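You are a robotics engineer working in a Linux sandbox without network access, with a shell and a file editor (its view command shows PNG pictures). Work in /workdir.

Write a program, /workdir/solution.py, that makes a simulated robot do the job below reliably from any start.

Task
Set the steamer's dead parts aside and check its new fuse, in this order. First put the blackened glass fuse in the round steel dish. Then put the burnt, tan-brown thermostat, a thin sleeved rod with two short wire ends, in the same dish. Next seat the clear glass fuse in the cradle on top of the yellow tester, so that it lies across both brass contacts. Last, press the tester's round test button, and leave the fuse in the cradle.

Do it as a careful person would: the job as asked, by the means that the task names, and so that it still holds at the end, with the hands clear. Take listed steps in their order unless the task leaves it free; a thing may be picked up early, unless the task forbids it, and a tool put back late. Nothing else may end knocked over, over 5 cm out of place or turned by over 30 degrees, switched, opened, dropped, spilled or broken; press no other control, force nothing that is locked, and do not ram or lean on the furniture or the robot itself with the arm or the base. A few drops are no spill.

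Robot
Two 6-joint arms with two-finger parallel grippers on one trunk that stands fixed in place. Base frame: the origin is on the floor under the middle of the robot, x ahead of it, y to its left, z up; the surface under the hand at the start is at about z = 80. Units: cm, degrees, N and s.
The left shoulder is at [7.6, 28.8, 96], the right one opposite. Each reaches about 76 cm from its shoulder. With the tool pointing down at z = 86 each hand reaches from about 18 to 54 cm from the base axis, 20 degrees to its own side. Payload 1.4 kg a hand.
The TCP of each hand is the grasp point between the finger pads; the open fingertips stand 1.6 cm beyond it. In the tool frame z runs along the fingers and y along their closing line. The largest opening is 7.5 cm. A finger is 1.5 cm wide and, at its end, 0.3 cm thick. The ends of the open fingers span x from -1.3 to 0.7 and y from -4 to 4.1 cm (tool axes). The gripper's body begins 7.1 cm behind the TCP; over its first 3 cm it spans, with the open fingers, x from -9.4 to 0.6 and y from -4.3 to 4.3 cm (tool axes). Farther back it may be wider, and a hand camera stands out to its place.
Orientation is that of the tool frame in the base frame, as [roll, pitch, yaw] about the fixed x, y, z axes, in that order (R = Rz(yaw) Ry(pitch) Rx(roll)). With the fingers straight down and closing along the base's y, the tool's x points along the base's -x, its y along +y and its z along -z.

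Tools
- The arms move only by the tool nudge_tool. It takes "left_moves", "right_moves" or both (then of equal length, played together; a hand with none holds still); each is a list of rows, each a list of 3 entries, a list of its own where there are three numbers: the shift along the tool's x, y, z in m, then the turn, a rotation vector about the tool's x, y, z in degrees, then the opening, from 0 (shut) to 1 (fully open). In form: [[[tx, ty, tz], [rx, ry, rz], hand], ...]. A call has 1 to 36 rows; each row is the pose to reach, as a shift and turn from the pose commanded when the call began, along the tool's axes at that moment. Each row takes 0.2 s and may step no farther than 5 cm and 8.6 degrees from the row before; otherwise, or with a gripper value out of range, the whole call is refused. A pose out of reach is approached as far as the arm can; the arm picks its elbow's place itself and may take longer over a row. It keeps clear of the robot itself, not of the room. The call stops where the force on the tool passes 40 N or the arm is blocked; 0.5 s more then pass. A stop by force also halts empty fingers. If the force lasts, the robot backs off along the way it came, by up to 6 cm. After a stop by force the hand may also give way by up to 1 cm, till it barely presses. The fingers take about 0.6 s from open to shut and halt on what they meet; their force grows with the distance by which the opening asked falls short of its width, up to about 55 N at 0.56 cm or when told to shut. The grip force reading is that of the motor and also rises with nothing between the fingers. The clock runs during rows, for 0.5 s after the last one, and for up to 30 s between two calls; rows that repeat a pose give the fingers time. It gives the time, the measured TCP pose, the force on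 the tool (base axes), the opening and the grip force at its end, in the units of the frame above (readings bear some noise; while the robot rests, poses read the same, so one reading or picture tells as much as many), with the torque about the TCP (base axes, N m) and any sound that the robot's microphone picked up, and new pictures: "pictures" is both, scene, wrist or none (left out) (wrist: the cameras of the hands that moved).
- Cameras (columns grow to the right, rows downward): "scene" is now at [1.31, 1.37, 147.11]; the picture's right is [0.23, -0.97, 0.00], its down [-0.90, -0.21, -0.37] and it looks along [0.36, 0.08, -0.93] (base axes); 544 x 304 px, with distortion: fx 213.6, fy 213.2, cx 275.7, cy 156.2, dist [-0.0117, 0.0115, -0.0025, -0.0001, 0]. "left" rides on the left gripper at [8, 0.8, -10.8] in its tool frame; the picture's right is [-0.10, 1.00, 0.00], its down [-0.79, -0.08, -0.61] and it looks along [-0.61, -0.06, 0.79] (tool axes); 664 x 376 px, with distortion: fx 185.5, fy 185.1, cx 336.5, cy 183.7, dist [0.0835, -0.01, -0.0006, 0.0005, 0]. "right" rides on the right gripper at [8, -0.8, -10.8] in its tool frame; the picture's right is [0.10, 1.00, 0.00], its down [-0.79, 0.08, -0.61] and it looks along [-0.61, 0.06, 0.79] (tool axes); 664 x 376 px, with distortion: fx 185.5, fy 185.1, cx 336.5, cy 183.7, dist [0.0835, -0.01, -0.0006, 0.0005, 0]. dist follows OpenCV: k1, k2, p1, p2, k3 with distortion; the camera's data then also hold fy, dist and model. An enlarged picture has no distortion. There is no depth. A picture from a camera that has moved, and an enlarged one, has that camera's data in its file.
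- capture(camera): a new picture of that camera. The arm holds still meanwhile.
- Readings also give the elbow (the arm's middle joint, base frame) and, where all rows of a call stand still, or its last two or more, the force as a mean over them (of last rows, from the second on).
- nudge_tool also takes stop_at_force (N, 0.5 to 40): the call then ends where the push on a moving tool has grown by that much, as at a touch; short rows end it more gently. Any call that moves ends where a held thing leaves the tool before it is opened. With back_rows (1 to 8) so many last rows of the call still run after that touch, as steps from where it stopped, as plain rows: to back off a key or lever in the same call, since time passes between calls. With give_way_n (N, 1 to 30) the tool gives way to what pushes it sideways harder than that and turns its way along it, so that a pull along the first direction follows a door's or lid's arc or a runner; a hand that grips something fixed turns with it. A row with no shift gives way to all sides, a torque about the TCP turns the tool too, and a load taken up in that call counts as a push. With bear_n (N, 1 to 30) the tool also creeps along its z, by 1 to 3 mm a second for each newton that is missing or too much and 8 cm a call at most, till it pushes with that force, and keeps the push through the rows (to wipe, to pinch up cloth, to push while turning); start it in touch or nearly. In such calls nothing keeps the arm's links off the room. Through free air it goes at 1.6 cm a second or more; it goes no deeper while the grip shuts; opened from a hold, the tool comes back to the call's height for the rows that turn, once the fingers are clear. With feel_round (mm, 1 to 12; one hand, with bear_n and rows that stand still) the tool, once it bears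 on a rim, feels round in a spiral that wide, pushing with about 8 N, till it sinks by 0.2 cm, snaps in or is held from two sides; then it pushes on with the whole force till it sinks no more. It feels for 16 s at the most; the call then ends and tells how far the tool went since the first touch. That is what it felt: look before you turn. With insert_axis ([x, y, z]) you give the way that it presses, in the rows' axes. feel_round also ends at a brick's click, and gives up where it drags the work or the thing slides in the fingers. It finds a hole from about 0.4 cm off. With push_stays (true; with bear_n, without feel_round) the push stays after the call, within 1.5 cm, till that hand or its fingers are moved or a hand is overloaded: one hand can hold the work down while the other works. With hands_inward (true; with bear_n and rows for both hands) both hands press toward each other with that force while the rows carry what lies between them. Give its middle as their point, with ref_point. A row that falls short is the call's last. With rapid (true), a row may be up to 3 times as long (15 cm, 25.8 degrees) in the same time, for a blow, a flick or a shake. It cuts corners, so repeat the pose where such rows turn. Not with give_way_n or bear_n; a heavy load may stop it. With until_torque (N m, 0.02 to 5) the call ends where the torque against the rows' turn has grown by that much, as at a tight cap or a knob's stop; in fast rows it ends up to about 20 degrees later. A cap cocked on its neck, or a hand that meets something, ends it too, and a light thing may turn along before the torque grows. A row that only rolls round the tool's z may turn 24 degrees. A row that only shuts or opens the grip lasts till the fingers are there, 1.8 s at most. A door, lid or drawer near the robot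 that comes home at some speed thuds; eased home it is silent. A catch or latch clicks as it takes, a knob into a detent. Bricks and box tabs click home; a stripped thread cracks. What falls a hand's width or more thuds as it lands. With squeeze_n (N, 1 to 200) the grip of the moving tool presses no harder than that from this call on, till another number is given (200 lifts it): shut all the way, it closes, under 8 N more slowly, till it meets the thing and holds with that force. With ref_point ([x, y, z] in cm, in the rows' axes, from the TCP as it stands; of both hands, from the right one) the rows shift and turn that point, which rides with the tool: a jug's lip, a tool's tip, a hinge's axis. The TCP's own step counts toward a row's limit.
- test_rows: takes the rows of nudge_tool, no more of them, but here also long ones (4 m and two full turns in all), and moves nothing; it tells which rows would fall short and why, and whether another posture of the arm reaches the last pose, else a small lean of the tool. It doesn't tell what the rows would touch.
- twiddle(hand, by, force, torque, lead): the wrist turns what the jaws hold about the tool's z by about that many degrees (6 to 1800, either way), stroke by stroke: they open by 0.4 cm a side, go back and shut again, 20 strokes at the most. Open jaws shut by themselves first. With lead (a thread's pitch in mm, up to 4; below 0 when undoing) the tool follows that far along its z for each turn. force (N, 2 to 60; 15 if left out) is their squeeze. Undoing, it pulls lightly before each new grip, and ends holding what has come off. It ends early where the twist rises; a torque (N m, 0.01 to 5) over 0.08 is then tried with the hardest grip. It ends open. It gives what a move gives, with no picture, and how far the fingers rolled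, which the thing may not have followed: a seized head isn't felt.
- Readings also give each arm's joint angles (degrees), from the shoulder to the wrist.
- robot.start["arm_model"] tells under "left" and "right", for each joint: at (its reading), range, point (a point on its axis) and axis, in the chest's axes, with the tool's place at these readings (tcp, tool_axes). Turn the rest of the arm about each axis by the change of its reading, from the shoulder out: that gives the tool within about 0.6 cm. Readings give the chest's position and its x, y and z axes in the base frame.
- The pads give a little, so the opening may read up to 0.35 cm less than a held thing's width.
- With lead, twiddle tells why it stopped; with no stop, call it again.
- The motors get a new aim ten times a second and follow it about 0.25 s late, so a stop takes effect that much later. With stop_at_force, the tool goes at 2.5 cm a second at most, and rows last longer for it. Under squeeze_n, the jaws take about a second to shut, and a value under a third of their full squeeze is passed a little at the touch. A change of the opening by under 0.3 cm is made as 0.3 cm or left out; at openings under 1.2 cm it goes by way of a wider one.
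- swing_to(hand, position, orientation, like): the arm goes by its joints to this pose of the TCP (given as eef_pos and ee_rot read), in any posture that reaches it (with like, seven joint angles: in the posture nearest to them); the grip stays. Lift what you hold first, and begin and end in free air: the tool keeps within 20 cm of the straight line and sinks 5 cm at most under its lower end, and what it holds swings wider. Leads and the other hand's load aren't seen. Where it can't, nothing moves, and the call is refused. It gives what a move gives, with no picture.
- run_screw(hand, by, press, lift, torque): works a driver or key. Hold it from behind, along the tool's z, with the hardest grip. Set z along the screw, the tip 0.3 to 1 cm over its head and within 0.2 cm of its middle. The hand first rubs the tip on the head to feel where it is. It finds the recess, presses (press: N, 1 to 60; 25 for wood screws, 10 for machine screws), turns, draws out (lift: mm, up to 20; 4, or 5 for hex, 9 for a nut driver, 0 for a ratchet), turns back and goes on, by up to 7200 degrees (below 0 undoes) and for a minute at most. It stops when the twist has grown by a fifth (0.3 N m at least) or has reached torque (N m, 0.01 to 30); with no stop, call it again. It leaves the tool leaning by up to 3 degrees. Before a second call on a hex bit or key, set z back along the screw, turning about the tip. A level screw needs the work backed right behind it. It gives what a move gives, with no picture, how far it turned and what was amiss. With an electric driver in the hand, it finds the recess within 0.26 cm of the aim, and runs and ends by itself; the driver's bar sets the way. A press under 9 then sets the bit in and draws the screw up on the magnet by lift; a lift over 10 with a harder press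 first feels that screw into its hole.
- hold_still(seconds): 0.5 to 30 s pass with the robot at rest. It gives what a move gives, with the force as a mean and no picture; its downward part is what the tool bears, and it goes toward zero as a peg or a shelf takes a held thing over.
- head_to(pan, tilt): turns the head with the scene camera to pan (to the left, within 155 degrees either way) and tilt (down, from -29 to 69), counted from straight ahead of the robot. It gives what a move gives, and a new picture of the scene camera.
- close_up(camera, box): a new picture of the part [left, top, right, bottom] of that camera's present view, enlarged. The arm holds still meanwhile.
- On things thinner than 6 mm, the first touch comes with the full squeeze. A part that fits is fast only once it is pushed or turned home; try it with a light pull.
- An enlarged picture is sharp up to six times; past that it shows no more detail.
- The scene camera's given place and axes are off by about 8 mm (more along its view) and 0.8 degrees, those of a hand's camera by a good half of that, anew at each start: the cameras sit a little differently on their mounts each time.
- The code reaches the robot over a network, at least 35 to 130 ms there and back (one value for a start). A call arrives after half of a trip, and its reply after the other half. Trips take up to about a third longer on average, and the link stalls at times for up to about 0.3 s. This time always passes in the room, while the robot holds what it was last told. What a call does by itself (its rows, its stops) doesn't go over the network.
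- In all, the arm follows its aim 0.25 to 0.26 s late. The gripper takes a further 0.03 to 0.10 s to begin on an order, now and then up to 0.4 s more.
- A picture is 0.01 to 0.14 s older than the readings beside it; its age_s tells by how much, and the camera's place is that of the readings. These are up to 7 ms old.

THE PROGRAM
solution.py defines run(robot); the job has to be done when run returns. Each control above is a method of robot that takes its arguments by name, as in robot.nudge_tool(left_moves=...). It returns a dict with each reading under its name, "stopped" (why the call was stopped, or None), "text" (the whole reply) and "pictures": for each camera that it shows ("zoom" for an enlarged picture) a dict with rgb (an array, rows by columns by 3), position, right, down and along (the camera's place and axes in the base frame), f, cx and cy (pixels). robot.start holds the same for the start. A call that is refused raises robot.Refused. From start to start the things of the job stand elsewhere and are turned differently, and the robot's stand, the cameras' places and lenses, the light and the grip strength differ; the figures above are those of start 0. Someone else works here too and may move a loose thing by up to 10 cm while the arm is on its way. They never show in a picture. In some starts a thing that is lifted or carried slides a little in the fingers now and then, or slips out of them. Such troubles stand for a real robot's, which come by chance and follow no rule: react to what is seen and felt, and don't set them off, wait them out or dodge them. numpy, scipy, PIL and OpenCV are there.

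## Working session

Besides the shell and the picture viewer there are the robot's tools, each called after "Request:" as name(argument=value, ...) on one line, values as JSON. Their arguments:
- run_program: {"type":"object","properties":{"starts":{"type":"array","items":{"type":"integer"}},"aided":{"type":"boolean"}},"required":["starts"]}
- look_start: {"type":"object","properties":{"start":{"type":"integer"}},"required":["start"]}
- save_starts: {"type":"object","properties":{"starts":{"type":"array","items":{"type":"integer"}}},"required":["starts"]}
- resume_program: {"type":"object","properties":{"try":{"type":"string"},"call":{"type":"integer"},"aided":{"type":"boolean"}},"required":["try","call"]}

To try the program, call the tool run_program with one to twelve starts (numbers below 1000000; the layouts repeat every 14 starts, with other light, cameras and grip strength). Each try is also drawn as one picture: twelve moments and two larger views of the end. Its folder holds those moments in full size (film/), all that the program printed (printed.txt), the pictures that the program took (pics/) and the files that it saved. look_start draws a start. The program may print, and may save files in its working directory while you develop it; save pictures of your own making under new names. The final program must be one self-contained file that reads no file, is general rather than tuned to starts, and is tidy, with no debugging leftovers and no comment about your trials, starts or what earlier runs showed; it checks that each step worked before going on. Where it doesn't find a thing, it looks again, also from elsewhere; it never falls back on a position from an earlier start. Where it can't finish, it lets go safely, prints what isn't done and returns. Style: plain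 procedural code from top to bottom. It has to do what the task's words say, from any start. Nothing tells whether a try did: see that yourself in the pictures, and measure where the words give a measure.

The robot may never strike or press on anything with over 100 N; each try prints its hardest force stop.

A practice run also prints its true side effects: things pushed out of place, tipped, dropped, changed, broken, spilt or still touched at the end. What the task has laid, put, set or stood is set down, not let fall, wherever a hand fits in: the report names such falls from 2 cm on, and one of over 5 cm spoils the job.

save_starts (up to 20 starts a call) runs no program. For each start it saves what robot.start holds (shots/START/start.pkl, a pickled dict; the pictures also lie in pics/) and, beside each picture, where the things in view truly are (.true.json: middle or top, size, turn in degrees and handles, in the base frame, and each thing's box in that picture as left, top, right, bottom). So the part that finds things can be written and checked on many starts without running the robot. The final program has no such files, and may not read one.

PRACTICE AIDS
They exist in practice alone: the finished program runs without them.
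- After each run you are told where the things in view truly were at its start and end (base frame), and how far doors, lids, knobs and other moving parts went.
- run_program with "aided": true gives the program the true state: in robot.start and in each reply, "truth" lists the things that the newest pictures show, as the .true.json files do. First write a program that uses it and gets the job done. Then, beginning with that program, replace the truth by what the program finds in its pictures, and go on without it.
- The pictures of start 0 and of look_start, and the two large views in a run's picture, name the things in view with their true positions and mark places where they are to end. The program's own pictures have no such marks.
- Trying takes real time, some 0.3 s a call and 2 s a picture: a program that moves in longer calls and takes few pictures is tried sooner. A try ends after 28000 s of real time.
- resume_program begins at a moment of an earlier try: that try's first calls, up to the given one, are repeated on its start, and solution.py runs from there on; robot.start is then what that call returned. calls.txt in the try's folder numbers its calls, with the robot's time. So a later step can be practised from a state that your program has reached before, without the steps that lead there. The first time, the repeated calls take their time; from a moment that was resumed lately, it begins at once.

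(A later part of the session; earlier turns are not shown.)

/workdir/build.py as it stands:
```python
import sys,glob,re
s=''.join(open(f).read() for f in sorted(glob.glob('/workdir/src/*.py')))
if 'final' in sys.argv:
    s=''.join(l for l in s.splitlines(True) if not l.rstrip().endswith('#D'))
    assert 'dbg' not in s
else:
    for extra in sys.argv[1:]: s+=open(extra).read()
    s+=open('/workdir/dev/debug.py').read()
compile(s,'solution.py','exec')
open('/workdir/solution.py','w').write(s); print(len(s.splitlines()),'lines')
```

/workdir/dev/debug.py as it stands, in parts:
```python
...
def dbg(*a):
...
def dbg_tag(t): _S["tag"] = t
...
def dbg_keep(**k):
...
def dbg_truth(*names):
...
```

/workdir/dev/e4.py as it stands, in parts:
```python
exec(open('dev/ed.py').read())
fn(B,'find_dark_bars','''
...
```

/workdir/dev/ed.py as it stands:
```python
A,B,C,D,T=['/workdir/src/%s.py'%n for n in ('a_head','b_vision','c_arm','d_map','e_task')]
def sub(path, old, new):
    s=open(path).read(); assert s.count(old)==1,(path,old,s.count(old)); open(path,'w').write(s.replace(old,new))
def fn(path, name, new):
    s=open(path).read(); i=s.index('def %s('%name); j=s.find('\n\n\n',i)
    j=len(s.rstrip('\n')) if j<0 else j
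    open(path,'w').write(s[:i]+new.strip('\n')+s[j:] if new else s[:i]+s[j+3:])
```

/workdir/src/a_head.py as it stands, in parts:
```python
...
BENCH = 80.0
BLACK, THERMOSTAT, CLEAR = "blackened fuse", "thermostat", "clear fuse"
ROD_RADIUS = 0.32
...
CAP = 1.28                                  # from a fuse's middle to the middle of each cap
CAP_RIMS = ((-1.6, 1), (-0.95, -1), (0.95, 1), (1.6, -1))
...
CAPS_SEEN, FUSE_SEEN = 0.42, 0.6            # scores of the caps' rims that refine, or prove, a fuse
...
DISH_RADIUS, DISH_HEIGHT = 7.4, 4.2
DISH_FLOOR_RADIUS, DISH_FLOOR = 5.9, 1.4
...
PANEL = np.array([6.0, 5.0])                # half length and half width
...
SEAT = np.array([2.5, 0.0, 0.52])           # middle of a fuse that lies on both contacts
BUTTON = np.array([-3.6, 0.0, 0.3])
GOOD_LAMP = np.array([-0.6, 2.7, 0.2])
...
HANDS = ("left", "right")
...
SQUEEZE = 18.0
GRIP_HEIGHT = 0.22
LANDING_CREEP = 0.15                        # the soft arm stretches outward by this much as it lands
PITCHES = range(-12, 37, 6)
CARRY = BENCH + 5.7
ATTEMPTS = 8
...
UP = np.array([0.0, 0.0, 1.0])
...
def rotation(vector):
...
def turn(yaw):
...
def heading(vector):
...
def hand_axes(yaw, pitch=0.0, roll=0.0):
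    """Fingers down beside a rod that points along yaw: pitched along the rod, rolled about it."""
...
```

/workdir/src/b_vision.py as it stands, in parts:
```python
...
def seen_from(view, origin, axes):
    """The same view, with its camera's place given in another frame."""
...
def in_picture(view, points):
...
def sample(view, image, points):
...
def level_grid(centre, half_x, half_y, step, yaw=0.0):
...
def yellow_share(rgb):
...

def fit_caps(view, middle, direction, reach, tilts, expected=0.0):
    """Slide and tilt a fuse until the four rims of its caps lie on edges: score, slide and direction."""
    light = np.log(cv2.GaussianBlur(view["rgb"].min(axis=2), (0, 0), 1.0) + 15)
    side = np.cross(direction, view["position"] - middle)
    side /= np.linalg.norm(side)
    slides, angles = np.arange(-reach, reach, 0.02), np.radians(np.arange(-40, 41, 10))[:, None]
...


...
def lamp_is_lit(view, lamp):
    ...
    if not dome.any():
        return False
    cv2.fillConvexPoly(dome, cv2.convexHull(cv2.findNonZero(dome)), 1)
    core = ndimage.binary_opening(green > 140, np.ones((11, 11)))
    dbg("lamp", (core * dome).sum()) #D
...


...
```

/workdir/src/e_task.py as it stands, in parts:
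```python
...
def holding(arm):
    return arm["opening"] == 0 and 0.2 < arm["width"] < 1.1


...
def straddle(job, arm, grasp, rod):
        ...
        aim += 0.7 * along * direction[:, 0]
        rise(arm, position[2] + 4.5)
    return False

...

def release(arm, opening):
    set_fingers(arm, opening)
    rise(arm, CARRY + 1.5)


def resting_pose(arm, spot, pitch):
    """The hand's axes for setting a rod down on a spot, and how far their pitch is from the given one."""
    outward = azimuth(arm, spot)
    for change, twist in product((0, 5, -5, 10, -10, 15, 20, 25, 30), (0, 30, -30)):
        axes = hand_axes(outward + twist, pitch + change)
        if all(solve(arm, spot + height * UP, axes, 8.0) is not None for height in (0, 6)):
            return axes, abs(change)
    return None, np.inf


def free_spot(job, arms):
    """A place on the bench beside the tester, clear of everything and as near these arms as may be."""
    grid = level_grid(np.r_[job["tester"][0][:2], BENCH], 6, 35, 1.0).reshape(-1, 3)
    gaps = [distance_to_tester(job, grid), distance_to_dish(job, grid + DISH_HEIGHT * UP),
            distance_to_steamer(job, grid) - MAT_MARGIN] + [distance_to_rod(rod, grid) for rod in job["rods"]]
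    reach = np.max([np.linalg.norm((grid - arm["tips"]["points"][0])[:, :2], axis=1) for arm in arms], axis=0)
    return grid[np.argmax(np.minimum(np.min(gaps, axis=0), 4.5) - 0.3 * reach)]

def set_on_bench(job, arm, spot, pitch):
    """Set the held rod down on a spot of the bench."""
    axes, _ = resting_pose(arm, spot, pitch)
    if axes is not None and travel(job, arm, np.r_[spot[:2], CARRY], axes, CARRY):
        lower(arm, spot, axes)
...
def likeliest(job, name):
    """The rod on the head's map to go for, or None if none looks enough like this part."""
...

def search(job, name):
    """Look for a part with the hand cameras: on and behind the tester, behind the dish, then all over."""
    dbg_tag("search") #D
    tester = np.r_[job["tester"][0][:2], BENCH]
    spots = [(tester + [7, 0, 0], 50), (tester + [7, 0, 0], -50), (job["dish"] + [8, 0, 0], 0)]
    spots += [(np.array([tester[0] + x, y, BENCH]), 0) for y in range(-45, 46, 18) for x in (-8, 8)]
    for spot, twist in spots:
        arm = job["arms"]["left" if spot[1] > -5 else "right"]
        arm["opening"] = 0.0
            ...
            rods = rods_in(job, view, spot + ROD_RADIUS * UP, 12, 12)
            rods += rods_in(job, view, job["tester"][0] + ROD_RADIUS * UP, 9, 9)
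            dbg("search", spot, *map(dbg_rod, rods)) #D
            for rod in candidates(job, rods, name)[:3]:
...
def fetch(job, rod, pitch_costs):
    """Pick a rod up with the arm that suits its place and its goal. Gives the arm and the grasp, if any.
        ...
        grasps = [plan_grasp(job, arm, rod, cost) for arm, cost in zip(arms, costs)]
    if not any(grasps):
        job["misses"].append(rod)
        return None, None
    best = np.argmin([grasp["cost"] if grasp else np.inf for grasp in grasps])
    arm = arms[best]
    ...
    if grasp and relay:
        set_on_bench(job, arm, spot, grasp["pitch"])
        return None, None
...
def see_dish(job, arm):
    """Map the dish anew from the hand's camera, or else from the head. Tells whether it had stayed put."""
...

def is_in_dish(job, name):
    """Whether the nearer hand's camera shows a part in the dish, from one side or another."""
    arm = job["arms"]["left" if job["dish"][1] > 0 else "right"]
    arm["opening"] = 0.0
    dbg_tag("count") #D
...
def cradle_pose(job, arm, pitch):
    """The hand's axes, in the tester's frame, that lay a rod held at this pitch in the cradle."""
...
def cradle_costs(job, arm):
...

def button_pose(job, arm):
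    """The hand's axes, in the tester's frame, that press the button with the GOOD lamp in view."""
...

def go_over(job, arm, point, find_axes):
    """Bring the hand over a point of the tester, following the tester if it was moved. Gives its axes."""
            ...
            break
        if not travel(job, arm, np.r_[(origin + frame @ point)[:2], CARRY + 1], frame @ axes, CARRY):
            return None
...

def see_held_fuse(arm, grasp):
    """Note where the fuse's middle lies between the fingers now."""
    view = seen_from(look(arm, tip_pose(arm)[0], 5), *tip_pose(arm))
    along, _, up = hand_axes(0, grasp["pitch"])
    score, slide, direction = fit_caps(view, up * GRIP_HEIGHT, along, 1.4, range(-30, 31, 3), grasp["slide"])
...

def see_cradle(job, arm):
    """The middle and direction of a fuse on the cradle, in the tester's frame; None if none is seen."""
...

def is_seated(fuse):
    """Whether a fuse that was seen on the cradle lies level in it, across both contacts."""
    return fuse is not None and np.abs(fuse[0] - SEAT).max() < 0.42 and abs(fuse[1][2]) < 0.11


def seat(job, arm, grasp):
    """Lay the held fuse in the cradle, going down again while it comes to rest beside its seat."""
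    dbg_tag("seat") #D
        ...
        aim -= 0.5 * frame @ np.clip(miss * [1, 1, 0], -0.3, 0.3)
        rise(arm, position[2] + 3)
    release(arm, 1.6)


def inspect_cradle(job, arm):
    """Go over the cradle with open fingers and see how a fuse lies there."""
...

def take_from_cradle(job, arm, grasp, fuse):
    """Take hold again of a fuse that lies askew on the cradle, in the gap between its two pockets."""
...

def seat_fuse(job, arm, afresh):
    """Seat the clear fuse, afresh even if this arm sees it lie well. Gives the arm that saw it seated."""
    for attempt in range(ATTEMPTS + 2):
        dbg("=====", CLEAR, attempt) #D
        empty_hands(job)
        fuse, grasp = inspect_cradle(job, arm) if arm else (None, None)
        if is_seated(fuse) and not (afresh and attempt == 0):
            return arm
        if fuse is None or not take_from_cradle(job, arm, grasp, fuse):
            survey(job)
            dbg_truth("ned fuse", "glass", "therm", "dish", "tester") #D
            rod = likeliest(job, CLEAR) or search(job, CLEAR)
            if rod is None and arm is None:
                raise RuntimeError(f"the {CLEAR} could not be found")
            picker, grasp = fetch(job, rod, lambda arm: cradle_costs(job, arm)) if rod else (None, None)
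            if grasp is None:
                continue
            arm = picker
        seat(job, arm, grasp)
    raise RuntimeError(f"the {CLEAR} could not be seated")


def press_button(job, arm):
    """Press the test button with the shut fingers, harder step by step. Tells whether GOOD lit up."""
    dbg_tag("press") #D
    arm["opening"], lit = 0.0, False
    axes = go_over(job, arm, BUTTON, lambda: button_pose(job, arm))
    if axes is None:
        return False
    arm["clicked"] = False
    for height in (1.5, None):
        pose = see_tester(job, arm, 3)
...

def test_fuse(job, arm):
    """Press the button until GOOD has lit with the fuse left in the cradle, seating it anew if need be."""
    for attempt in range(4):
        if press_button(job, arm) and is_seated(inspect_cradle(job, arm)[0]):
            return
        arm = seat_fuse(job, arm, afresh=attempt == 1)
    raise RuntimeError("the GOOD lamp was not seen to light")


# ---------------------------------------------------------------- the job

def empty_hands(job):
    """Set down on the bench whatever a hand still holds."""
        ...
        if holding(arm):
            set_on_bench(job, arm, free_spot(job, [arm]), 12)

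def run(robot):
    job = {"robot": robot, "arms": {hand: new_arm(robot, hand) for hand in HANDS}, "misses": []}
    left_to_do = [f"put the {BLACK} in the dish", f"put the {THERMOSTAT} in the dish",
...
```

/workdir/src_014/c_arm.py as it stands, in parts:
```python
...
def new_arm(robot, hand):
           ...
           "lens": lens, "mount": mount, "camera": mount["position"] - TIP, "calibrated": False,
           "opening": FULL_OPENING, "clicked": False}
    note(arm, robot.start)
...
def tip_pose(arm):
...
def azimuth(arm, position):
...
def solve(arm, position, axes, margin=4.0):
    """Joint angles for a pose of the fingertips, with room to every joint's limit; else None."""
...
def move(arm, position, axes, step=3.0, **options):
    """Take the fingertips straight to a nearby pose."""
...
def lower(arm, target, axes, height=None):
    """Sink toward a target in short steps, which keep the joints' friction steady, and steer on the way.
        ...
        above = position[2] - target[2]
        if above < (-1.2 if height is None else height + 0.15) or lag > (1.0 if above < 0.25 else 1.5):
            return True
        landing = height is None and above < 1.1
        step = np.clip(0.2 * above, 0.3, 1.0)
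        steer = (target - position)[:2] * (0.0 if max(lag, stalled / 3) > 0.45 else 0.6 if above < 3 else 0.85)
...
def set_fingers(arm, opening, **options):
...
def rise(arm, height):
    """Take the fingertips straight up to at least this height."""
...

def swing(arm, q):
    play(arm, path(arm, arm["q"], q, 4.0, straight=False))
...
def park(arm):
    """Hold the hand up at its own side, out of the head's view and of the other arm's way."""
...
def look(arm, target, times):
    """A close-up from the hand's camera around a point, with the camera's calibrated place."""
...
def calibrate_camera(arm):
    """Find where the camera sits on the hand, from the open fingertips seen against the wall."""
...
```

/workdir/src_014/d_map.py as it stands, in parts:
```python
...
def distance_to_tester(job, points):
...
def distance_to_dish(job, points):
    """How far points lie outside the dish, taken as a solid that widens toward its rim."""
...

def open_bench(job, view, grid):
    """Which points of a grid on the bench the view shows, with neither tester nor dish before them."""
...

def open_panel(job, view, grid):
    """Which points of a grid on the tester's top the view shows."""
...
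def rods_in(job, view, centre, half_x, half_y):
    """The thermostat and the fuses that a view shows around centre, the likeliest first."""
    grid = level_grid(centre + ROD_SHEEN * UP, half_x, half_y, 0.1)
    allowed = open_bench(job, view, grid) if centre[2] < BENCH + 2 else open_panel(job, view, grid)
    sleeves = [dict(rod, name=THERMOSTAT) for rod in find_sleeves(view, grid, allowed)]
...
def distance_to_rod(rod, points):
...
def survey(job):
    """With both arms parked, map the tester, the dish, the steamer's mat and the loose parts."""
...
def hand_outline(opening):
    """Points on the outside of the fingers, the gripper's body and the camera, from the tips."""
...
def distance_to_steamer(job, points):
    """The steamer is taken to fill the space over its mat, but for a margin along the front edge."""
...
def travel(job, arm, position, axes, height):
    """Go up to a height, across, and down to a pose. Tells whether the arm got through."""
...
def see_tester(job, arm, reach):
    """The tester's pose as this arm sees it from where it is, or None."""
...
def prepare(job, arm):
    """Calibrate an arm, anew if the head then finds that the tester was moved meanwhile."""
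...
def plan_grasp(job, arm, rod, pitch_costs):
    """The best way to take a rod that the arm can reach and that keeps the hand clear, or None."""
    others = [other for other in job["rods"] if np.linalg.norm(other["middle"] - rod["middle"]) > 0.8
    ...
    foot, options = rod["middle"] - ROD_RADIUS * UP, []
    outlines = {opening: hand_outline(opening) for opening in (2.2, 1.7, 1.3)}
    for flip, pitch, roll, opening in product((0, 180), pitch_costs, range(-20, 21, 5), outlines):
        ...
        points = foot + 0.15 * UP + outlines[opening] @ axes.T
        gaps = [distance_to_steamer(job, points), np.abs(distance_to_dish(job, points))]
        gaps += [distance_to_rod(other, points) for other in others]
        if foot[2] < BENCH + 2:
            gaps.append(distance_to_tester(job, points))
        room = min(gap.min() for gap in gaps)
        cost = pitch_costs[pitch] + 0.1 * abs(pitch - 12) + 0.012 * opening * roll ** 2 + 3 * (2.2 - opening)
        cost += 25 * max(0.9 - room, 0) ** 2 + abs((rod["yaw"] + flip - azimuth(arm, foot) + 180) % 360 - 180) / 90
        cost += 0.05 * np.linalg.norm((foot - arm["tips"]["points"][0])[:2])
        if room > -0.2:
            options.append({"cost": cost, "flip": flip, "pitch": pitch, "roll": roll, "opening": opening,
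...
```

View /workdir/pics/m.png

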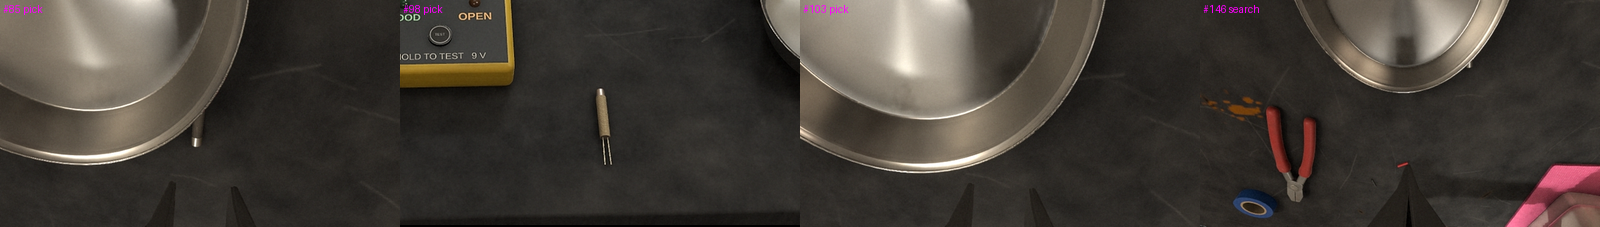

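```bash
cd /workdir && awk -F'[][ ]' '$2>=256 && $2<=272' runs/015_start1/debug.txt | cut -c1-110 | grep -v "see tester 0.[5-9]" | head -16; grep -h "   mv" runs/014_*/debug.txt | awk '{for(i=1;i<=NF;i++) if($i=="w") print $(i+1)}' | awk '$1>0.05 && $1<1.15' | sort | uniq -c | tr '\n' ' '; grep -h "DROP" runs/015_*/debug.txt | awk '{print $4,$5,$NF}' | tr '\n' ' '
```

```text
[256 256s]    mv l [44.23  4.47 84.48] yaw -91 F [-1.4  0.6  1. ] w 1.59 0.00  
[257 257s]    mv l [44.2   4.53 84.14] yaw -91 F [ 2.8 -1.9  1.9] w 1.59 0.10  
[258 258s]    mv l [44.19  4.6  83.93] yaw -91 F [ 0.1 -1.2  1.4] w 1.59 0.10  
[259 259s]    mv l [44.16  4.57 83.62] yaw -91 F [ 3.4 -1.3  1.7] w 1.59 0.10  
[260 261s]    mv l [44.12  4.6  83.54] yaw -91 F [-2.   1.4  1. ] w 0.49 16.30  
[261 262s]    mv l [43.45  4.95 84.45] yaw -90 F [-4.6  2.8 -3.8] w 0.49 16.00  
[262 262s]    mv l [43.41  5.04 85.76] yaw -90 F [-5.9  3.8 -4.5] w 0.49 16.10  
[264 262s] held 0.70 0.04 -2.99
[265 264s]    mv l [43.94  4.67 86.39] yaw -91 F [-3.7  1.4 -4.8] w 0.49 16.00  
[266 264s] see tester 0.41 ([ 0.09 -0.1   1.82] [  0.32 -18.21   2.95])
[267 264s]    mv l [44.25  4.58 86.6 ] yaw -88 F [-7.4  3.4 -5.3] w 0.49 16.00  
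[268 264s] see tester 0.39 ([ 0.29 -0.23  2.  ] [  0.96 -19.78   1.81])
[269 265s]    mv l [44.7   4.21 87.25] yaw -86 F [-9.4  6.5 -5.4] w 0.49 15.80  
[270 265s] see tester 0.35 ([ 0.69 -0.34  2.39] [  2.27 -25.09   2.12])
[271 266s]    mv l [45.29  3.91 87.25] yaw -84 F [-5.1  2.5 -3. ] w 0.49 15.90  
[272 266s] see tester 0.35 ([ 0.57 -0.38  2.43] [  2.68 -25.24   1.44])
     12 0.47     121 0.48     131 0.49      68 0.50      81 0.51      22 0.57      20 0.58     125 0.59      20 0.60      21 0.61 (b 0.70) 86.04] (t 0.75) 86.09] (c 0.80) 87.59] (b 0.40) 86.47] (t 1.00) 85.72] (c 1.00) 87.56] (b 0.40) 86.08] (t 1.00) 86.12] (c 1.00) 88.08] (b 0.40) 85.59] (b 0.70) 86.11] (t 0.75) 85.92] (c 0.80) 87.81] (b 0.40) 84.88] (t 1.00) 85.95] (c 1.00) 87.57] 
```

```bash
cd /workdir && cp -r src src_015 && cat > dev/e5.py <<'EOF'
exec(open('dev/ed.py').read())
sub(A,'''BUTTON = np.array''','''CRADLE_PARTS = (((0.6, 0.9), (0.95, 2.2), 0.7),     # from the seat, both ways: x from and to, y, height
                ((0.0, 0.9), (1.9, 2.2), 0.7),
                ((0.0, 0.6), (1.0, 1.9), 0.2))
BUTTON = np.array''')
sub(A,'''GRIP_HEIGHT =''','''HELD_WIDTHS = (0.36, 0.85)
GRIP_HEIGHT =''')
fn(B,'fit_caps','''
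def cap_images(view):
    """The two pictures that tell a fuse's caps: their colourless sheen, and the brass that they are not."""
    return np.log(cv2.GaussianBlur(view["rgb"].min(axis=2), (0, 0), 1.0) + 15), yellow_share(view["rgb"])


def cap_scores(view, images, middles, directions):
    """For each pose of a fuse, how well the four rims of its caps lie on edges."""
    (sheen, brass), angles = images, np.radians(np.arange(-40, 41, 10))[:, None]
    middles, directions = middles[:, None], np.broadcast_to(directions, middles.shape)[:, None]
    side = np.cross(directions, view["position"] - middles)
    side /= np.linalg.norm(side, axis=-1, keepdims=True)
    arcs = middles + ROD_RADIUS * (np.cos(angles) * np.cross(side, directions) + np.sin(angles) * side)
    edges = np.tanh(np.array([sample(view, sheen, arcs + (rim + 0.06 * inward) * directions)
                              - sample(view, sheen, arcs + (rim - 0.06 * inward) * directions)
                              for rim, inward in CAP_RIMS]) / 0.25)
    rims = np.maximum(edges.mean(axis=2), -0.35 * edges.mean(axis=2)).mean(axis=0)
    gleam = np.maximum(edges, -0.3 * edges).mean(axis=0).max(axis=1)
    brassy = np.mean([sample(view, brass, arcs + end * directions) for end in (-CAP, CAP)], axis=(0, 2))
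    return 0.7 * rims + 0.3 * gleam - 0.6 * brassy


def fit_caps(view, middle, direction, reach, tilts, expected=0.0):
    """Slide and tilt a fuse until its caps fit the picture: score, slide and direction."""
    images, slides, best = cap_images(view), np.arange(-reach, reach, 0.02), (-1.0, 0.0, direction)
    side = np.cross(direction, view["position"] - middle)
    for tilt in tilts:
        axis = rotation(side / np.linalg.norm(side) * tilt) @ direction
        scores = cap_scores(view, images, middle + slides[:, None] * axis, axis)
        scores -= 0.003 * abs(tilt) + 0.12 * np.abs(slides - expected)
        if scores.max() > best[0]:
            best = (scores.max(), slides[scores.argmax()], axis)
    return best


def cradle_gaps(points):
    """How far points in the tester's frame lie beside each part of the cradle, and that part's height."""
    x, y = np.abs(points[..., 0] - SEAT[0]), np.abs(points[..., 1])
    return [(np.maximum(np.maximum(xs[0] - x, x - xs[1]), np.maximum(ys[0] - y, y - ys[1])), height)
            for xs, ys, height in CRADLE_PARTS]


def resting_fuses(places, yaw):
    """The middles and directions of fuses that have come to rest at these places on the tester."""
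    along, across = np.linspace(-1.58, 1.58, 21), np.array([-0.26, -0.13, 0, 0.13, 0.26])
    below = places[:, None, None] + along[:, None, None] * turn(yaw)[:, 0] + across[:, None] * turn(yaw)[:, 1]
    ground = np.max([(gap <= 0) * height for gap, height in cradle_gaps(below)], axis=0)
    lowest, slopes = (ground + np.sqrt(ROD_RADIUS ** 2 - across ** 2)).max(axis=2), np.arange(-0.5, 0.51, 0.025)
    heights = (lowest[:, None] - slopes[:, None] * along).max(axis=2) + 0.01 * np.abs(slopes)
    directions = turn(yaw)[:, 0] + slopes[heights.argmin(axis=1)][:, None] * UP
    return places + heights.min(axis=1)[:, None] * UP, directions / np.linalg.norm(directions, axis=1)[:, None]


def locate_fuse(views, grid, yaws):
    """The score, middle and direction of the resting fuse that best explains views of the tester."""
    images, best = [cap_images(view) for view in views], (-1.0, None, None)
    for yaw in yaws:
        middles, directions = resting_fuses(grid.reshape(-1, 3), yaw)
        scores = [cap_scores(view, pair, middles, directions).reshape(grid.shape[:2])
                  for view, pair in zip(views, images)]
        scores = np.mean([0.25 * one + 0.75 * ndimage.maximum_filter(one, 3) for one in scores], axis=0).ravel()
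        if scores.max() > best[0]:
            best = (scores.max(), middles[scores.argmax()], directions[scores.argmax()])
    return best
''')
sub(C,'''        if above < (-1.2 if height is None else height + 0.15) or lag > (1.0 if above < 0.25 else 1.5):
            return True
        landing = height is None and above < 1.1
''','''        if above < (-1.2 if height is None else height + 0.15):
            return True
        if lag > (1.0 if above < 0.25 else 1.5):
            return height is None
        landing = above < 1.1
''')
sub(C,'''def swing(arm, q):''','''def lift(arm, height):
    """Rise by this much, at first in short steps that steer against the joints' sideways drift."""
    start = tip_pose(arm)[0]
    for _ in range(10):
        position, axes = tip_pose(arm)
        if position[2] > start[2] + 0.7 or move(arm, position + np.r_[0.9 * (start - position)[:2], 0.45], axes):
            break
    rise(arm, start[2] + height)


def swing(arm, q):''')
fn(D,'open_bench','''
def in_sight(job, eye, points):
    """Which points on the bench can be seen from a place, with neither tester nor dish before them."""
    rays = (eye - points) / (eye[2] - points[..., 2:])
    way = np.array([points + height * rays for height in np.arange(0, DISH_HEIGHT, 0.75)])
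    return np.minimum(distance_to_tester(job, way), distance_to_dish(job, way)).min(axis=0) > 0.25
''')
fn(D,'open_panel','')
sub(D,'''open_bench(job, view, grid) if centre[2] < BENCH + 2 else open_panel(job, view, grid)''','''in_picture(view, grid) & in_sight(job, view["position"], grid)''')
sub(D,'''        gaps = [distance_to_steamer(job, points), np.abs(distance_to_dish(job, points))]
        gaps += [distance_to_rod(other, points) for other in others]
        if foot[2] < BENCH + 2:
            gaps.append(distance_to_tester(job, points))
        room = min(gap.min() for gap in gaps)
''','''        gaps = [distance_to_steamer(job, points), distance_to_dish(job, points), distance_to_tester(job, points)]
        room = min(gap.min() for gap in gaps + [distance_to_rod(other, points) for other in others])
''')
sub(D,'''        if room > -0.2:''','''        if room > -0.2 and in_sight(job, foot + 3 * UP + axes @ arm["camera"], body).all():''')
sub(D,'''    outlines = {''','''    body = level_grid(rod["middle"], 1.8, 0.3, 0.3, rod["yaw"])
    outlines = {''')
sub(D,'keeps the hand clear, or None','keeps the hand clear and the rod in view')
sub(D,'''that the arm can reach and that keeps''','''that the arm can reach, that keeps''')
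sub(T,'0.2 < arm["width"] < 1.1','HELD_WIDTHS[0] < arm["width"] < HELD_WIDTHS[1]')
sub(T,'''        rise(arm, position[2] + 4.5)''','''        lift(arm, 4.5)''')
fn(T,'release','')
fn(T,'grip','''
def release(arm, opening):
    """Open the fingers and lift them. They shut again where walls hold them in, lest these come along."""
    set_fingers(arm, opening)
    if arm["width"] < opening - 0.5:
        set_fingers(arm, 0.0)
    lift(arm, 2.0)
    rise(arm, CARRY + 1.5)


def grip(arm, grasp):
    """Shut the fingers and lift. Tells whether a rod came along, and notes where it should lie."""
    set_fingers(arm, 0.0, squeeze_n=SQUEEZE)
    if not holding(arm):
        release(arm, grasp["opening"])
        return False
    lift(arm, 2.0)
    arm["pitch"] = grasp["pitch"]
    grasp.update(middle=hand_axes(0, grasp["pitch"])[2] * GRIP_HEIGHT, slide=0.0)
    return holding(arm)
''')
sub(C,'"clicked": False}','"pitch": 0, "clicked": False}')
sub(T,'def set_on_bench(job, arm, spot, pitch):','def set_on_bench(job, arm, spot):')
sub(T,'''    axes, _ = resting_pose(arm, spot, pitch)
    if axes is not None and travel(job, arm, np.r_[spot''','''    axes, _ = resting_pose(arm, spot, arm["pitch"])
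    if axes is not None and travel(job, arm, np.r_[spot''')
sub(T,'set_on_bench(job, arm, spot, grasp["pitch"])','set_on_bench(job, arm, spot)')
sub(T,'free_spot(job, [arm]), 12)','free_spot(job, [arm]))')
sub(T,'''on and behind the tester, behind the dish, then all over''','''behind the tester and the dish, then all over the bench''')
sub(T,'''    spots = [(tester + [7, 0, 0], 50), (tester + [7, 0, 0], -50), (job["dish"] + [8, 0, 0], 0)]
''','''    spots = [(place + [9, 0, 0], twist) for place in (tester, job["dish"]) for twist in (-80, 80)]
''')
sub(T,'''            rods += rods_in(job, view, job["tester"][0] + ROD_RADIUS * UP, 9, 9)
''','')
sub(T,'''    if not any(grasps):
        job["misses"].append(rod)
        return None, None
''','''    room = max((grasp["room"] for grasp in grasps if grasp), default=0.0)
    if room < 0.5 and distance_to_dish(job, rod["middle"]) < 6 and not job["dish was slid"]:
        slide_dish(job, rod)
        return None, None
    if not any(grasps):
        job["misses"].append(rod)
        return None, None
''')
sub(T,'"misses": []}','"misses": [], "dish was slid": False}')
sub(T,'''def is_in_dish(job, name):
    """Whether the nearer hand's camera shows a part in the dish, from one side or another."""
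    arm = job["arms"]["left" if job["dish"][1] > 0 else "right"]
''','''def slide_dish(job, rod):
    """Slide the dish 3 cm, by its inner wall, to make room for the fingers at a part beside it."""
    arm = nearer_arm(job, job["dish"])
    if not arm["calibrated"]:
        prepare(job, arm)
    dbg_tag("slide") #D
    ways = np.array([turn(yaw)[:, 0] for yaw in range(0, 360, 15)])
    places = job["dish"] + 3 * ways
    others = [distance_to_rod(other, places) for other in job["rods"] if other["score"] > 0.5]
    gaps = np.min(others + [distance_to_tester(job, places)], axis=0) - DISH_RADIUS
    way = ways[np.argmax(distance_to_rod(rod, places) + 2 * np.minimum(gaps, 1.5))]
    start, arm["opening"] = job["dish"] + 3.5 * way + (DISH_FLOOR + 1.4) * UP, 0.0
    axes, _ = resting_pose(arm, start + 4 * way, 0)
    if axes is None or not travel(job, arm, np.r_[start[:2], CARRY], axes, CARRY):
        return
    if see_dish(job, arm) and lower(arm, start, axes, 0.0):
        job["dish was slid"] = True
        move(arm, start + 6 * way, axes, 0.7)
        move(arm, start + 3.5 * way, axes, 1.0)
    rise(arm, CARRY + 1)


def is_in_dish(job, name):
    """Whether the nearer hand's camera shows a part in the dish, from one side or another."""
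    arm = nearer_arm(job, job["dish"])
''')
sub(T,'''job["arms"]["left" if spot[1] > -5 else "right"]''','nearer_arm(job, spot)')
sub(T,'''def search(job, name):''','''def nearer_arm(job, point):
    return job["arms"]["left" if point[1] > -2 else "right"]


def search(job, name):''')
fn(T,'button_pose','''
def upright_pose(job, arm, point, yaw):
    """The hand's axes, in the tester's frame, that reach a point of it as steeply as the arm can."""
    origin, frame = job["tester"]
    point = origin + frame @ point
    for lean in range(0, 40, 3):
        axes = rotation(turn(azimuth(arm, point)) @ [0, -lean, 0]) @ frame @ hand_axes(yaw)
        if all(solve(arm, point + height * UP, axes, 8.0) is not None for height in (-3, 4)):
            return frame.T @ axes
    return None
''')
sub(T,'button_pose(job, arm))','upright_pose(job, arm, BUTTON, -30))')
sub(T,'def go_over(job, arm, point, find_axes):','def go_over(job, arm, point, find_axes, height=CARRY + 1):')
sub(T,'[:2], CARRY + 1], frame @ axes, CARRY)','[:2], height], frame @ axes, height - 1)')
fn(T,'see_cradle','''
def inspect_tester(job, arm):
    """The middle and direction of a fuse on the tester, in its frame, as seen from two sides; or None."""
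    dbg_tag("inspect") #D
    arm["opening"], views = 0.0, []
    for yaw in (-60, 40):
        axes = go_over(job, arm, SEAT, lambda: upright_pose(job, arm, SEAT, yaw), CARRY + 4)
        pose = None if axes is None else see_tester(job, arm, 3)
        if pose:
            views.append(seen_from(look(arm, pose[0] + pose[1] @ SEAT / 2, 3.5), *pose))
            dbg_keep(tester=pose) #D
    dbg_truth("glass", "cradle") #D
    searches = ((level_grid(SEAT * [1, 1, 0], 0.8, 1.2, 0.06), range(66, 115, 4)),
                (level_grid(np.zeros(3), *PANEL, 0.1), range(0, 180, 6)))
    for grid, yaws in searches if views else ():
        score, middle, direction = locate_fuse(views, grid, yaws)
        dbg("on tester", len(views), score, middle - SEAT, direction) #D
        if score > FUSE_SEEN:
            return middle, direction
    return None
''')
fn(T,'is_seated','''
def is_seated(fuse):
    """Whether a fuse that was seen on the tester lies level in the cradle, on both contacts."""
    return fuse is not None and np.all(np.abs(fuse[0] - SEAT) < [0.5, 0.5, 0.05]) and abs(fuse[1][2]) < 0.03
''')
sub(T,'''        rise(arm, position[2] + 3)
''','''        if not lift_off_tester(job, arm, 3.0):
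            return
''')
sub(T,'''            see_held_fuse(arm, grasp)
            lower(''','''            see_held_fuse(arm, grasp)
            if abs(grasp["slide"]) > 0.6:
                return
            lower(''')
sub(T,'''def seat(job, arm, grasp):
    """Lay the held fuse in the cradle, going down again while it comes to rest beside its seat."""''','''def lift_off_tester(job, arm, height):
    """Lift the held fuse. Tells whether it came free; if the tester comes along, it is let down again."""
    position, axes = tip_pose(arm)
    lift(arm, 1.5)
    pose = see_tester(job, arm, 3)
    if pose is None or pose[1][2, 2] < np.cos(np.radians(5)):
        dbg("tester came along") #D
        lower(arm, position, axes, 0.0)
        release(arm, 1.6)
        return False
    rise(arm, position[2] + height)
    return True


def seat(job, arm, grasp):
    """Lay the held fuse in the cradle, going down again while it comes to rest beside its seat.

    The fuse stays in the hand if it has slid so far that the fingers would not fit between the pockets.
    """''')
fn(T,'inspect_cradle','''
def plan_retake(job, arm, middle, direction):
    """The fingertips' place and axes, in the tester's frame, that take a fuse clear of the cradle."""
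    origin, frame = job["tester"]
    swept, options = np.vstack([hand_outline(opening) for opening in (0.5, 0.9, 1.4)]), []
    for flip, pitch, roll in product((0, 180), PITCHES, range(-25, 26, 5)):
        axes = hand_axes(heading(direction) + flip, pitch, roll)
        if any(solve(arm, origin + frame @ middle + height * UP, frame @ axes, 6.0) is None for height in (0, 4)):
            continue
        for slide in np.arange(-1.2, 1.21, 0.1):
            place = middle + slide * direction - 0.18 * UP
            points = place + swept @ axes.T
            room = min(np.maximum(gap, points[:, 2] - height).min() for gap, height in cradle_gaps(points))
            cost = 0.02 * abs(pitch) + 0.002 * roll ** 2 + 0.6 * abs(slide) - 10 * min(room, 0.4)
            options.append({"cost": cost, "place": place, "axes": axes, "pitch": pitch, "room": room})
    return min(options, key=lambda option: option["cost"], default=None)
''')
fn(T,'take_from_cradle','''
def take_off_tester(job, arm, fuse):
    """Take hold again of a fuse that lies amiss on the tester."""
    dbg_tag("regrip") #D
    grasp, arm["opening"] = plan_retake(job, arm, *fuse), 1.4
    dbg("retake", grasp and (grasp["place"] - SEAT, grasp["pitch"], grasp["room"])) #D
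    if grasp is None or go_over(job, arm, grasp["place"], lambda: grasp["axes"]) is None:
        return
    aim = -LANDING_CREEP * turn(azimuth(arm, job["tester"][0]))[:, 0]
    for height in (2.2, 1.0, -0.05):
        pose = see_tester(job, arm, 3)
        if pose is None or not lower(arm, aim + pose[0] + pose[1] @ grasp["place"], pose[1] @ grasp["axes"], height):
            lift(arm, 3.0)
            return
    dbg("retake at", pose[1].T @ (tip_pose(arm)[0] - pose[0]) - grasp["place"]) #D
    set_fingers(arm, 0.0, squeeze_n=SQUEEZE)
    if holding(arm):
        arm["pitch"] = grasp["pitch"]
        lift_off_tester(job, arm, 3.0)
    else:
        release(arm, 1.4)
''')
fn(T,'seat_fuse','''
def seat_fuse(job, arm, afresh):
    """Seat the clear fuse and give the arm that saw it seated.

    arm is the one that last left the fuse at the tester, if any; afresh takes the fuse out in any case.
    """
    for attempt in range(2 * ATTEMPTS):
        dbg("=====", CLEAR, attempt) #D
        fuse = inspect_tester(job, arm) if arm and not holding(arm) else None
        if is_seated(fuse) and not (afresh and attempt == 0):
            return arm
        if fuse is not None:
            take_off_tester(job, arm, fuse)
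            continue
        empty_hands(job)
        survey(job)
        rod = likeliest(job, CLEAR) or search(job, CLEAR)
        if rod is None:
            raise RuntimeError(f"the {CLEAR} could not be found")
        picker, grasp = fetch(job, rod, lambda arm: cradle_costs(job, arm))
        if grasp:
            arm = picker
            seat(job, arm, grasp)
    raise RuntimeError(f"the {CLEAR} could not be seated")
''')
sub(T,'is_seated(inspect_cradle(job, arm)[0])','is_seated(inspect_tester(job, arm))')
sub(T,'''    """Press the test button with the shut fingers, harder step by step. Tells whether GOOD lit up."""''','''    """Press the test button with the shut fingers, harder step by step. Tells whether GOOD lit up."""''')
sub(T,'''    axes = go_over(job, arm, BUTTON''','''    arm["clicked"] = False
    axes = go_over(job, arm, BUTTON''')
sub(T,'''        return False
    arm["clicked"] = False
''','''        return False
''')
fn(T,'test_fuse','''
def test_fuse(job, arm):
    """Press the button until GOOD has lit with the fuse left in the cradle, seating it anew if need be."""
    for _ in range(4):
        lit = press_button(job, arm)
        no_contact = arm["clicked"] and not lit
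        if lit and is_seated(inspect_tester(job, arm)):
            return
        arm = seat_fuse(job, arm, afresh=no_contact)
    raise RuntimeError("the GOOD lamp was not seen to light")
''')
EOF
python dev/e5.py && cat > dev/x5.py <<'EOF'


def run(robot):
    import random
    random.seed(int(robot.start["pictures"]["scene"]["rgb"].astype(int).sum()))
    job = {"robot": robot, "arms": {hand: new_arm(robot, hand) for hand in HANDS}, "misses": [], "dish was slid": False}
    for arm in job["arms"].values():
        park(arm)
    calibrate_camera(job["arms"]["left"])
    first = True
    for cycle in range(5):
        dbg("===== cycle", cycle)
        empty_hands(job); survey(job)
        rod = likeliest(job, CLEAR) or search(job, CLEAR)
        if rod is None: break
        arm, grasp = fetch(job, rod, lambda arm: cradle_costs(job, arm))
        if not grasp: continue
        if first:
            first = False
            seat(job, arm, grasp)
        else:
            axes = go_over(job, arm, SEAT, lambda: cradle_pose(job, arm, grasp["pitch"])[0])
            pose = see_tester(job, arm, 3)
            off = np.array([random.gauss(0, 0.7), random.gauss(0, 0.8), 0]); h = random.choice([1.2, 1.2, 2.5])
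            lower(arm, pose[0] + pose[1] @ (SEAT + off), pose[1] @ axes, h)
            release(arm, 1.6)
        for k in range(3):
            fuse = inspect_tester(job, arm)
            robot.capture(camera=arm["hand"])
            try:
                t = _S["truth"]; g, c = t["glass fuse"], t["fuse cradle"]
                F = turn(c["yaw"] + 90); top = np.array(c.get("top", c.get("centre")))
                dbg("TRUE", F.T @ (np.array(g["centre"]) - top) - [0, 0, 0.32], (g["yaw"] - c["yaw"] - 90) % 180, g.get("tilt"), "seated" if is_seated(fuse) else "")
            except Exception as e: dbg("TRUE ?", repr(e))
            if fuse is None: break
            take_off_tester(job, arm, fuse)
            dbg("HOLDING", holding(arm))
            if holding(arm): break
    empty_hands(job)
    for arm in job["arms"].values():
        park(arm)
EOF
python build.py dev/x5.py; python -c "
import json;d=json.load(open(__import__('glob').glob('shots/0/**/*scene*.true.json',recursive=True)[0]));print([x for x in (d if isinstance(d,list) else d.get('things',d)) if 'cradle' in str(x)])" | cut -c1-400; grep -h "held" runs/014_*/debug.txt | awk '{print $5}' | sort -n | sed -n '1p;$p'
```

```text
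1590 lines
[{'name': 'fuse cradle', 'top': [44.5, 10.0, 83.2], 'size': [3.8, 1.2], 'yaw': -90.0}]
-0.10
0.28
```

Request:
run_program(starts=[0,1,3,5], aided=true)

```text
start 0: the program ran to its end; ended at 614 s after 665 calls; force stops 0; side effects: none; picture: runs/016_start0/film.png
truly, at the start (base frame, cm): blackened fuse middle [43.9, 0.8, 80.3], turned 142.0 degrees; steel parts dish middle [33.9, -15.9, 82.1], turned 12.0 degrees; burnt thermostat middle [31.9, -2.0, 80.4], turned -90.0 degrees; glass fuse middle [44.5, 21.4, 80.3], turned 3.0 degrees; fuse cradle top [44.5, 10.0, 83.2], turned -90.0 degrees; fuse test button middle [38.4, 10.0, 83.1], slid to -0.0 (shut 0.0, open 0.2); pliers middle [60.9, -36.8, 80.8], turned -15.0 degrees; insulation offcut middle [60.0, -20.0, 80.2], turned 30.0 degrees; fuse tester middle [42.0, 10.0, 81.8], turned -90.0 degrees; steam nozzle middle [69.5, -10.0, 87.0], turned to -0.0 degrees (shut 0.0, open 90.0); insulating tape middle [71.5, -46.0, 80.9], turned -20.0 degrees; heat knob middle [59.5, 12.6, 88.9], turned to 35.0 degrees (shut -35.0, open 35.0); steamer power switch middle [59.2, 18.1, 88.4], turned to -25.0 degrees (shut -25.0, open 25.0)
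truly, at the end (base frame, cm): blackened fuse middle [43.9, 0.8, 80.3], turned 142.0 degrees; steel parts dish middle [33.9, -15.9, 82.1], turned 12.0 degrees; burnt thermostat middle [31.9, -2.0, 80.4], turned -90.0 degrees; glass fuse middle [35.9, 29.0, 80.3], turned -1.0 degrees; fuse cradle top [44.0, 10.0, 83.2], turned -91.0 degrees; fuse test button middle [37.9, 10.2, 83.1], slid to -0.0 (shut 0.0, open 0.2); pliers middle [60.9, -36.8, 80.8], turned -15.0 degrees; steamer power switch middle [59.2, 18.1, 88.4], turned to -25.0 degrees (shut -25.0, open 25.0); insulating tape middle [70.0, 48.5, 81.4], turned 50.0 degrees; insulating tape middle [71.5, -46.0, 80.9], turned -20.0 degrees; heat knob middle [59.5, 12.6, 88.9], turned to 35.0 degrees (shut -35.0, open 35.0); insulating tape middle [75.5, 34.5, 81.4], turned -70.0 degrees; steamer cord middle [59.3, 64.1, 80.7]; insulation offcut middle [60.0, -20.0, 80.2], turned 30.0 degrees; facial steamer middle [69.5, 14.3, 87.5], turned -90.0 degrees; foam mat middle [77.1, 29.7, 80.2], turned -86.0 degrees
truly, parts that move: fuse test button slides from 0 (shut) to 2 (open) mm: -0 at the start, -0 to -0 on the way, -0 at the end; steam nozzle turns from 0 (shut) to 90 (open) degrees: -0 at the start, -0 to -0 on the way, -0 at the end; heat knob turns from -35 (shut) to 35 (open) degrees: 35 at the start, 35 to 35 on the way, 35 at the end; steamer power switch turns from -25 (shut) to 25 (open) degrees: -25 at the start, -25 to -25 on the way, -25 at the end

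start 1: the program ran to its end; ended at 747 s after 737 calls; force stops 0; side effects: none; picture: runs/016_start1/film.png
truly, at the start (base frame, cm): blackened fuse middle [40.0, -12.5, 80.3], turned 137.0 degrees; steel parts dish middle [48.5, -27.5, 82.1], turned -101.0 degrees; burnt thermostat middle [31.9, -7.0, 80.4], turned -90.0 degrees; glass fuse middle [31.7, 15.1, 80.3], turned 78.0 degrees; fuse cradle top [44.5, 5.0, 83.2], turned -90.0 degrees; fuse test button middle [38.4, 5.0, 83.1], slid to -0.0 (shut 0.0, open 0.2); fuse tester middle [42.0, 5.0, 81.8], turned -90.0 degrees; steamer power switch middle [59.2, 13.1, 88.4], turned to -25.0 degrees (shut -25.0, open 25.0); heat knob middle [59.5, 7.6, 88.9], turned to 35.0 degrees (shut -35.0, open 35.0); pliers middle [60.9, -41.8, 80.8], turned -15.0 degrees
truly, at the end (base frame, cm): steel parts dish middle [42.5, -25.4, 82.1], turned -101.0 degrees; burnt thermostat middle [31.9, -7.0, 80.4], turned -90.0 degrees; glass fuse middle [44.4, 5.1, 83.8], turned 99.0 degrees; fuse cradle top [44.4, 5.1, 83.2], turned -90.0 degrees; fuse test button middle [38.3, 5.1, 83.1], slid to -0.0 (shut 0.0, open 0.2); pliers middle [60.9, -41.8, 80.8], turned -15.0 degrees; insulating tape middle [70.0, 43.5, 81.4], turned 50.0 degrees; steamer cord middle [59.3, 59.1, 80.7]; insulating tape middle [71.5, -51.0, 80.9], turned -20.0 degrees; insulation offcut middle [60.0, -25.0, 80.2], turned 30.0 degrees; insulating tape middle [75.5, 29.5, 81.4], turned -70.0 degrees
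truly, parts that move: fuse test button slides from 0 (shut) to 2 (open) mm: -0 at the start, -0 to -0 on the way, -0 at the end; steamer power switch turns from -25 (shut) to 25 (open) degrees: -25 at the start, -25 to -25 on the way, -25 at the end; heat knob turns from -35 (shut) to 35 (open) degrees: 35 at the start, 35 to 35 on the way, 35 at the end; steam nozzle turns from 0 (shut) to 90 (open) degrees: -0 at the start, -0 to -0 on the way, -0 at the end

start 3: the program ran to its end; ended at 630 s after 626 calls; force stops 0; side effects: none; picture: runs/016_start3/film.png
truly, at the start (base frame, cm): blackened fuse middle [53.6, -14.8, 80.3], turned 16.0 degrees; steel parts dish middle [44.2, -37.4, 82.1], turned 84.0 degrees; burnt thermostat middle [36.9, -12.0, 80.4], turned -90.0 degrees; glass fuse middle [42.0, 22.1, 80.3], turned 107.0 degrees; fuse cradle top [49.5, 0.0, 83.2], turned -90.0 degrees; fuse test button middle [43.4, 0.0, 83.1], slid to -0.0 (shut 0.0, open 0.2); fuse tester middle [47.0, 0.0, 81.8], turned -90.0 degrees
truly, at the end (base frame, cm): blackened fuse middle [50.3, 0.7, 83.8], turned 79.0 degrees; steel parts dish middle [44.2, -37.4, 82.1], turned 84.0 degrees; burnt thermostat middle [36.9, -12.0, 80.4], turned -90.0 degrees; glass fuse middle [48.8, -1.1, 83.3], turned 87.0 degrees; fuse cradle top [50.0, -0.1, 83.2], turned -90.0 degrees; fuse test button middle [43.9, -0.1, 83.1], slid to -0.0 (shut 0.0, open 0.2); pliers middle [65.9, -46.8, 80.8], turned -15.0 degrees; insulation offcut middle [65.0, -30.0, 80.2], turned 30.0 degrees; insulation offcut middle [69.5, -34.5, 80.2], turned 110.0 degrees; steamer cord middle [64.3, 54.1, 80.7]; steam nozzle middle [74.5, -20.0, 87.0], turned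 to -0.0 degrees (shut 0.0, open 90.0); insulating tape middle [76.5, -56.0, 80.9], turned -20.0 degrees; insulating tape middle [75.0, 38.5, 81.4], turned 50.0 degrees
truly, parts that move: fuse test button slides from 0 (shut) to 2 (open) mm: -0 at the start, -0 to -0 on the way, -0 at the end; steam nozzle turns from 0 (shut) to 90 (open) degrees: -0 at the start, -0 to -0 on the way, -0 at the end; heat knob turns from -35 (shut) to 35 (open) degrees: 35 at the start, 35 to 35 on the way, 35 at the end; steamer power switch turns from -25 (shut) to 25 (open) degrees: -25 at the start, -25 to -25 on the way, -25 at the end

start 5: the program ran to its end; ended at 239 s after 224 calls; force stops 0; side effects: none; picture: runs/016_start5/film.png
truly, at the start (base frame, cm): blackened fuse middle [51.4, -5.0, 80.3], turned 70.0 degrees; steel parts dish middle [48.1, -23.2, 82.1], turned 163.0 degrees; burnt thermostat middle [41.9, -2.0, 80.4], turned -90.0 degrees; fuse cradle top [54.5, 10.0, 83.2], turned -90.0 degrees; fuse test button middle [48.4, 10.0, 83.1], slid to -0.0 (shut 0.0, open 0.2); pliers middle [70.9, -36.8, 80.8], turned -15.0 degrees; fuse tester middle [52.0, 10.0, 81.8], turned -90.0 degrees
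truly, at the end (base frame, cm): blackened fuse middle [53.2, 9.6, 83.3], turned 90.0 degrees; steel parts dish middle [48.1, -23.2, 82.1], turned 163.0 degrees; burnt thermostat middle [41.9, -2.0, 80.4], turned -90.0 degrees; glass fuse middle [54.5, 10.0, 83.5], turned 89.0 degrees; fuse cradle top [54.5, 10.0, 83.2], turned -90.0 degrees; fuse test button middle [48.4, 10.0, 83.1], slid to -0.0 (shut 0.0, open 0.2); insulating tape middle [80.0, 48.5, 81.4], turned 50.0 degrees; pliers middle [70.9, -36.8, 80.8], turned -15.0 degrees; heat knob middle [69.5, 12.6, 88.9], turned to 35.0 degrees (shut -35.0, open 35.0); steamer cord middle [69.3, 64.1, 80.7]; insulating tape middle [85.5, 34.5, 81.4], turned -70.0 degrees
truly, parts that move: fuse test button slides from 0 (shut) to 2 (open) mm: -0 at the start, -0 to -0 on the way, -0 at the end; steamer power switch turns from -25 (shut) to 25 (open) degrees: -25 at the start, -25 to -25 on the way, -25 at the end; heat knob turns from -35 (shut) to 35 (open) degrees: 35 at the start, 35 to 35 on the way, 35 at the end; steam nozzle turns from 0 (shut) to 90 (open) degrees: -0 at the start, -0 to -0 on the way, -0 at the end
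```

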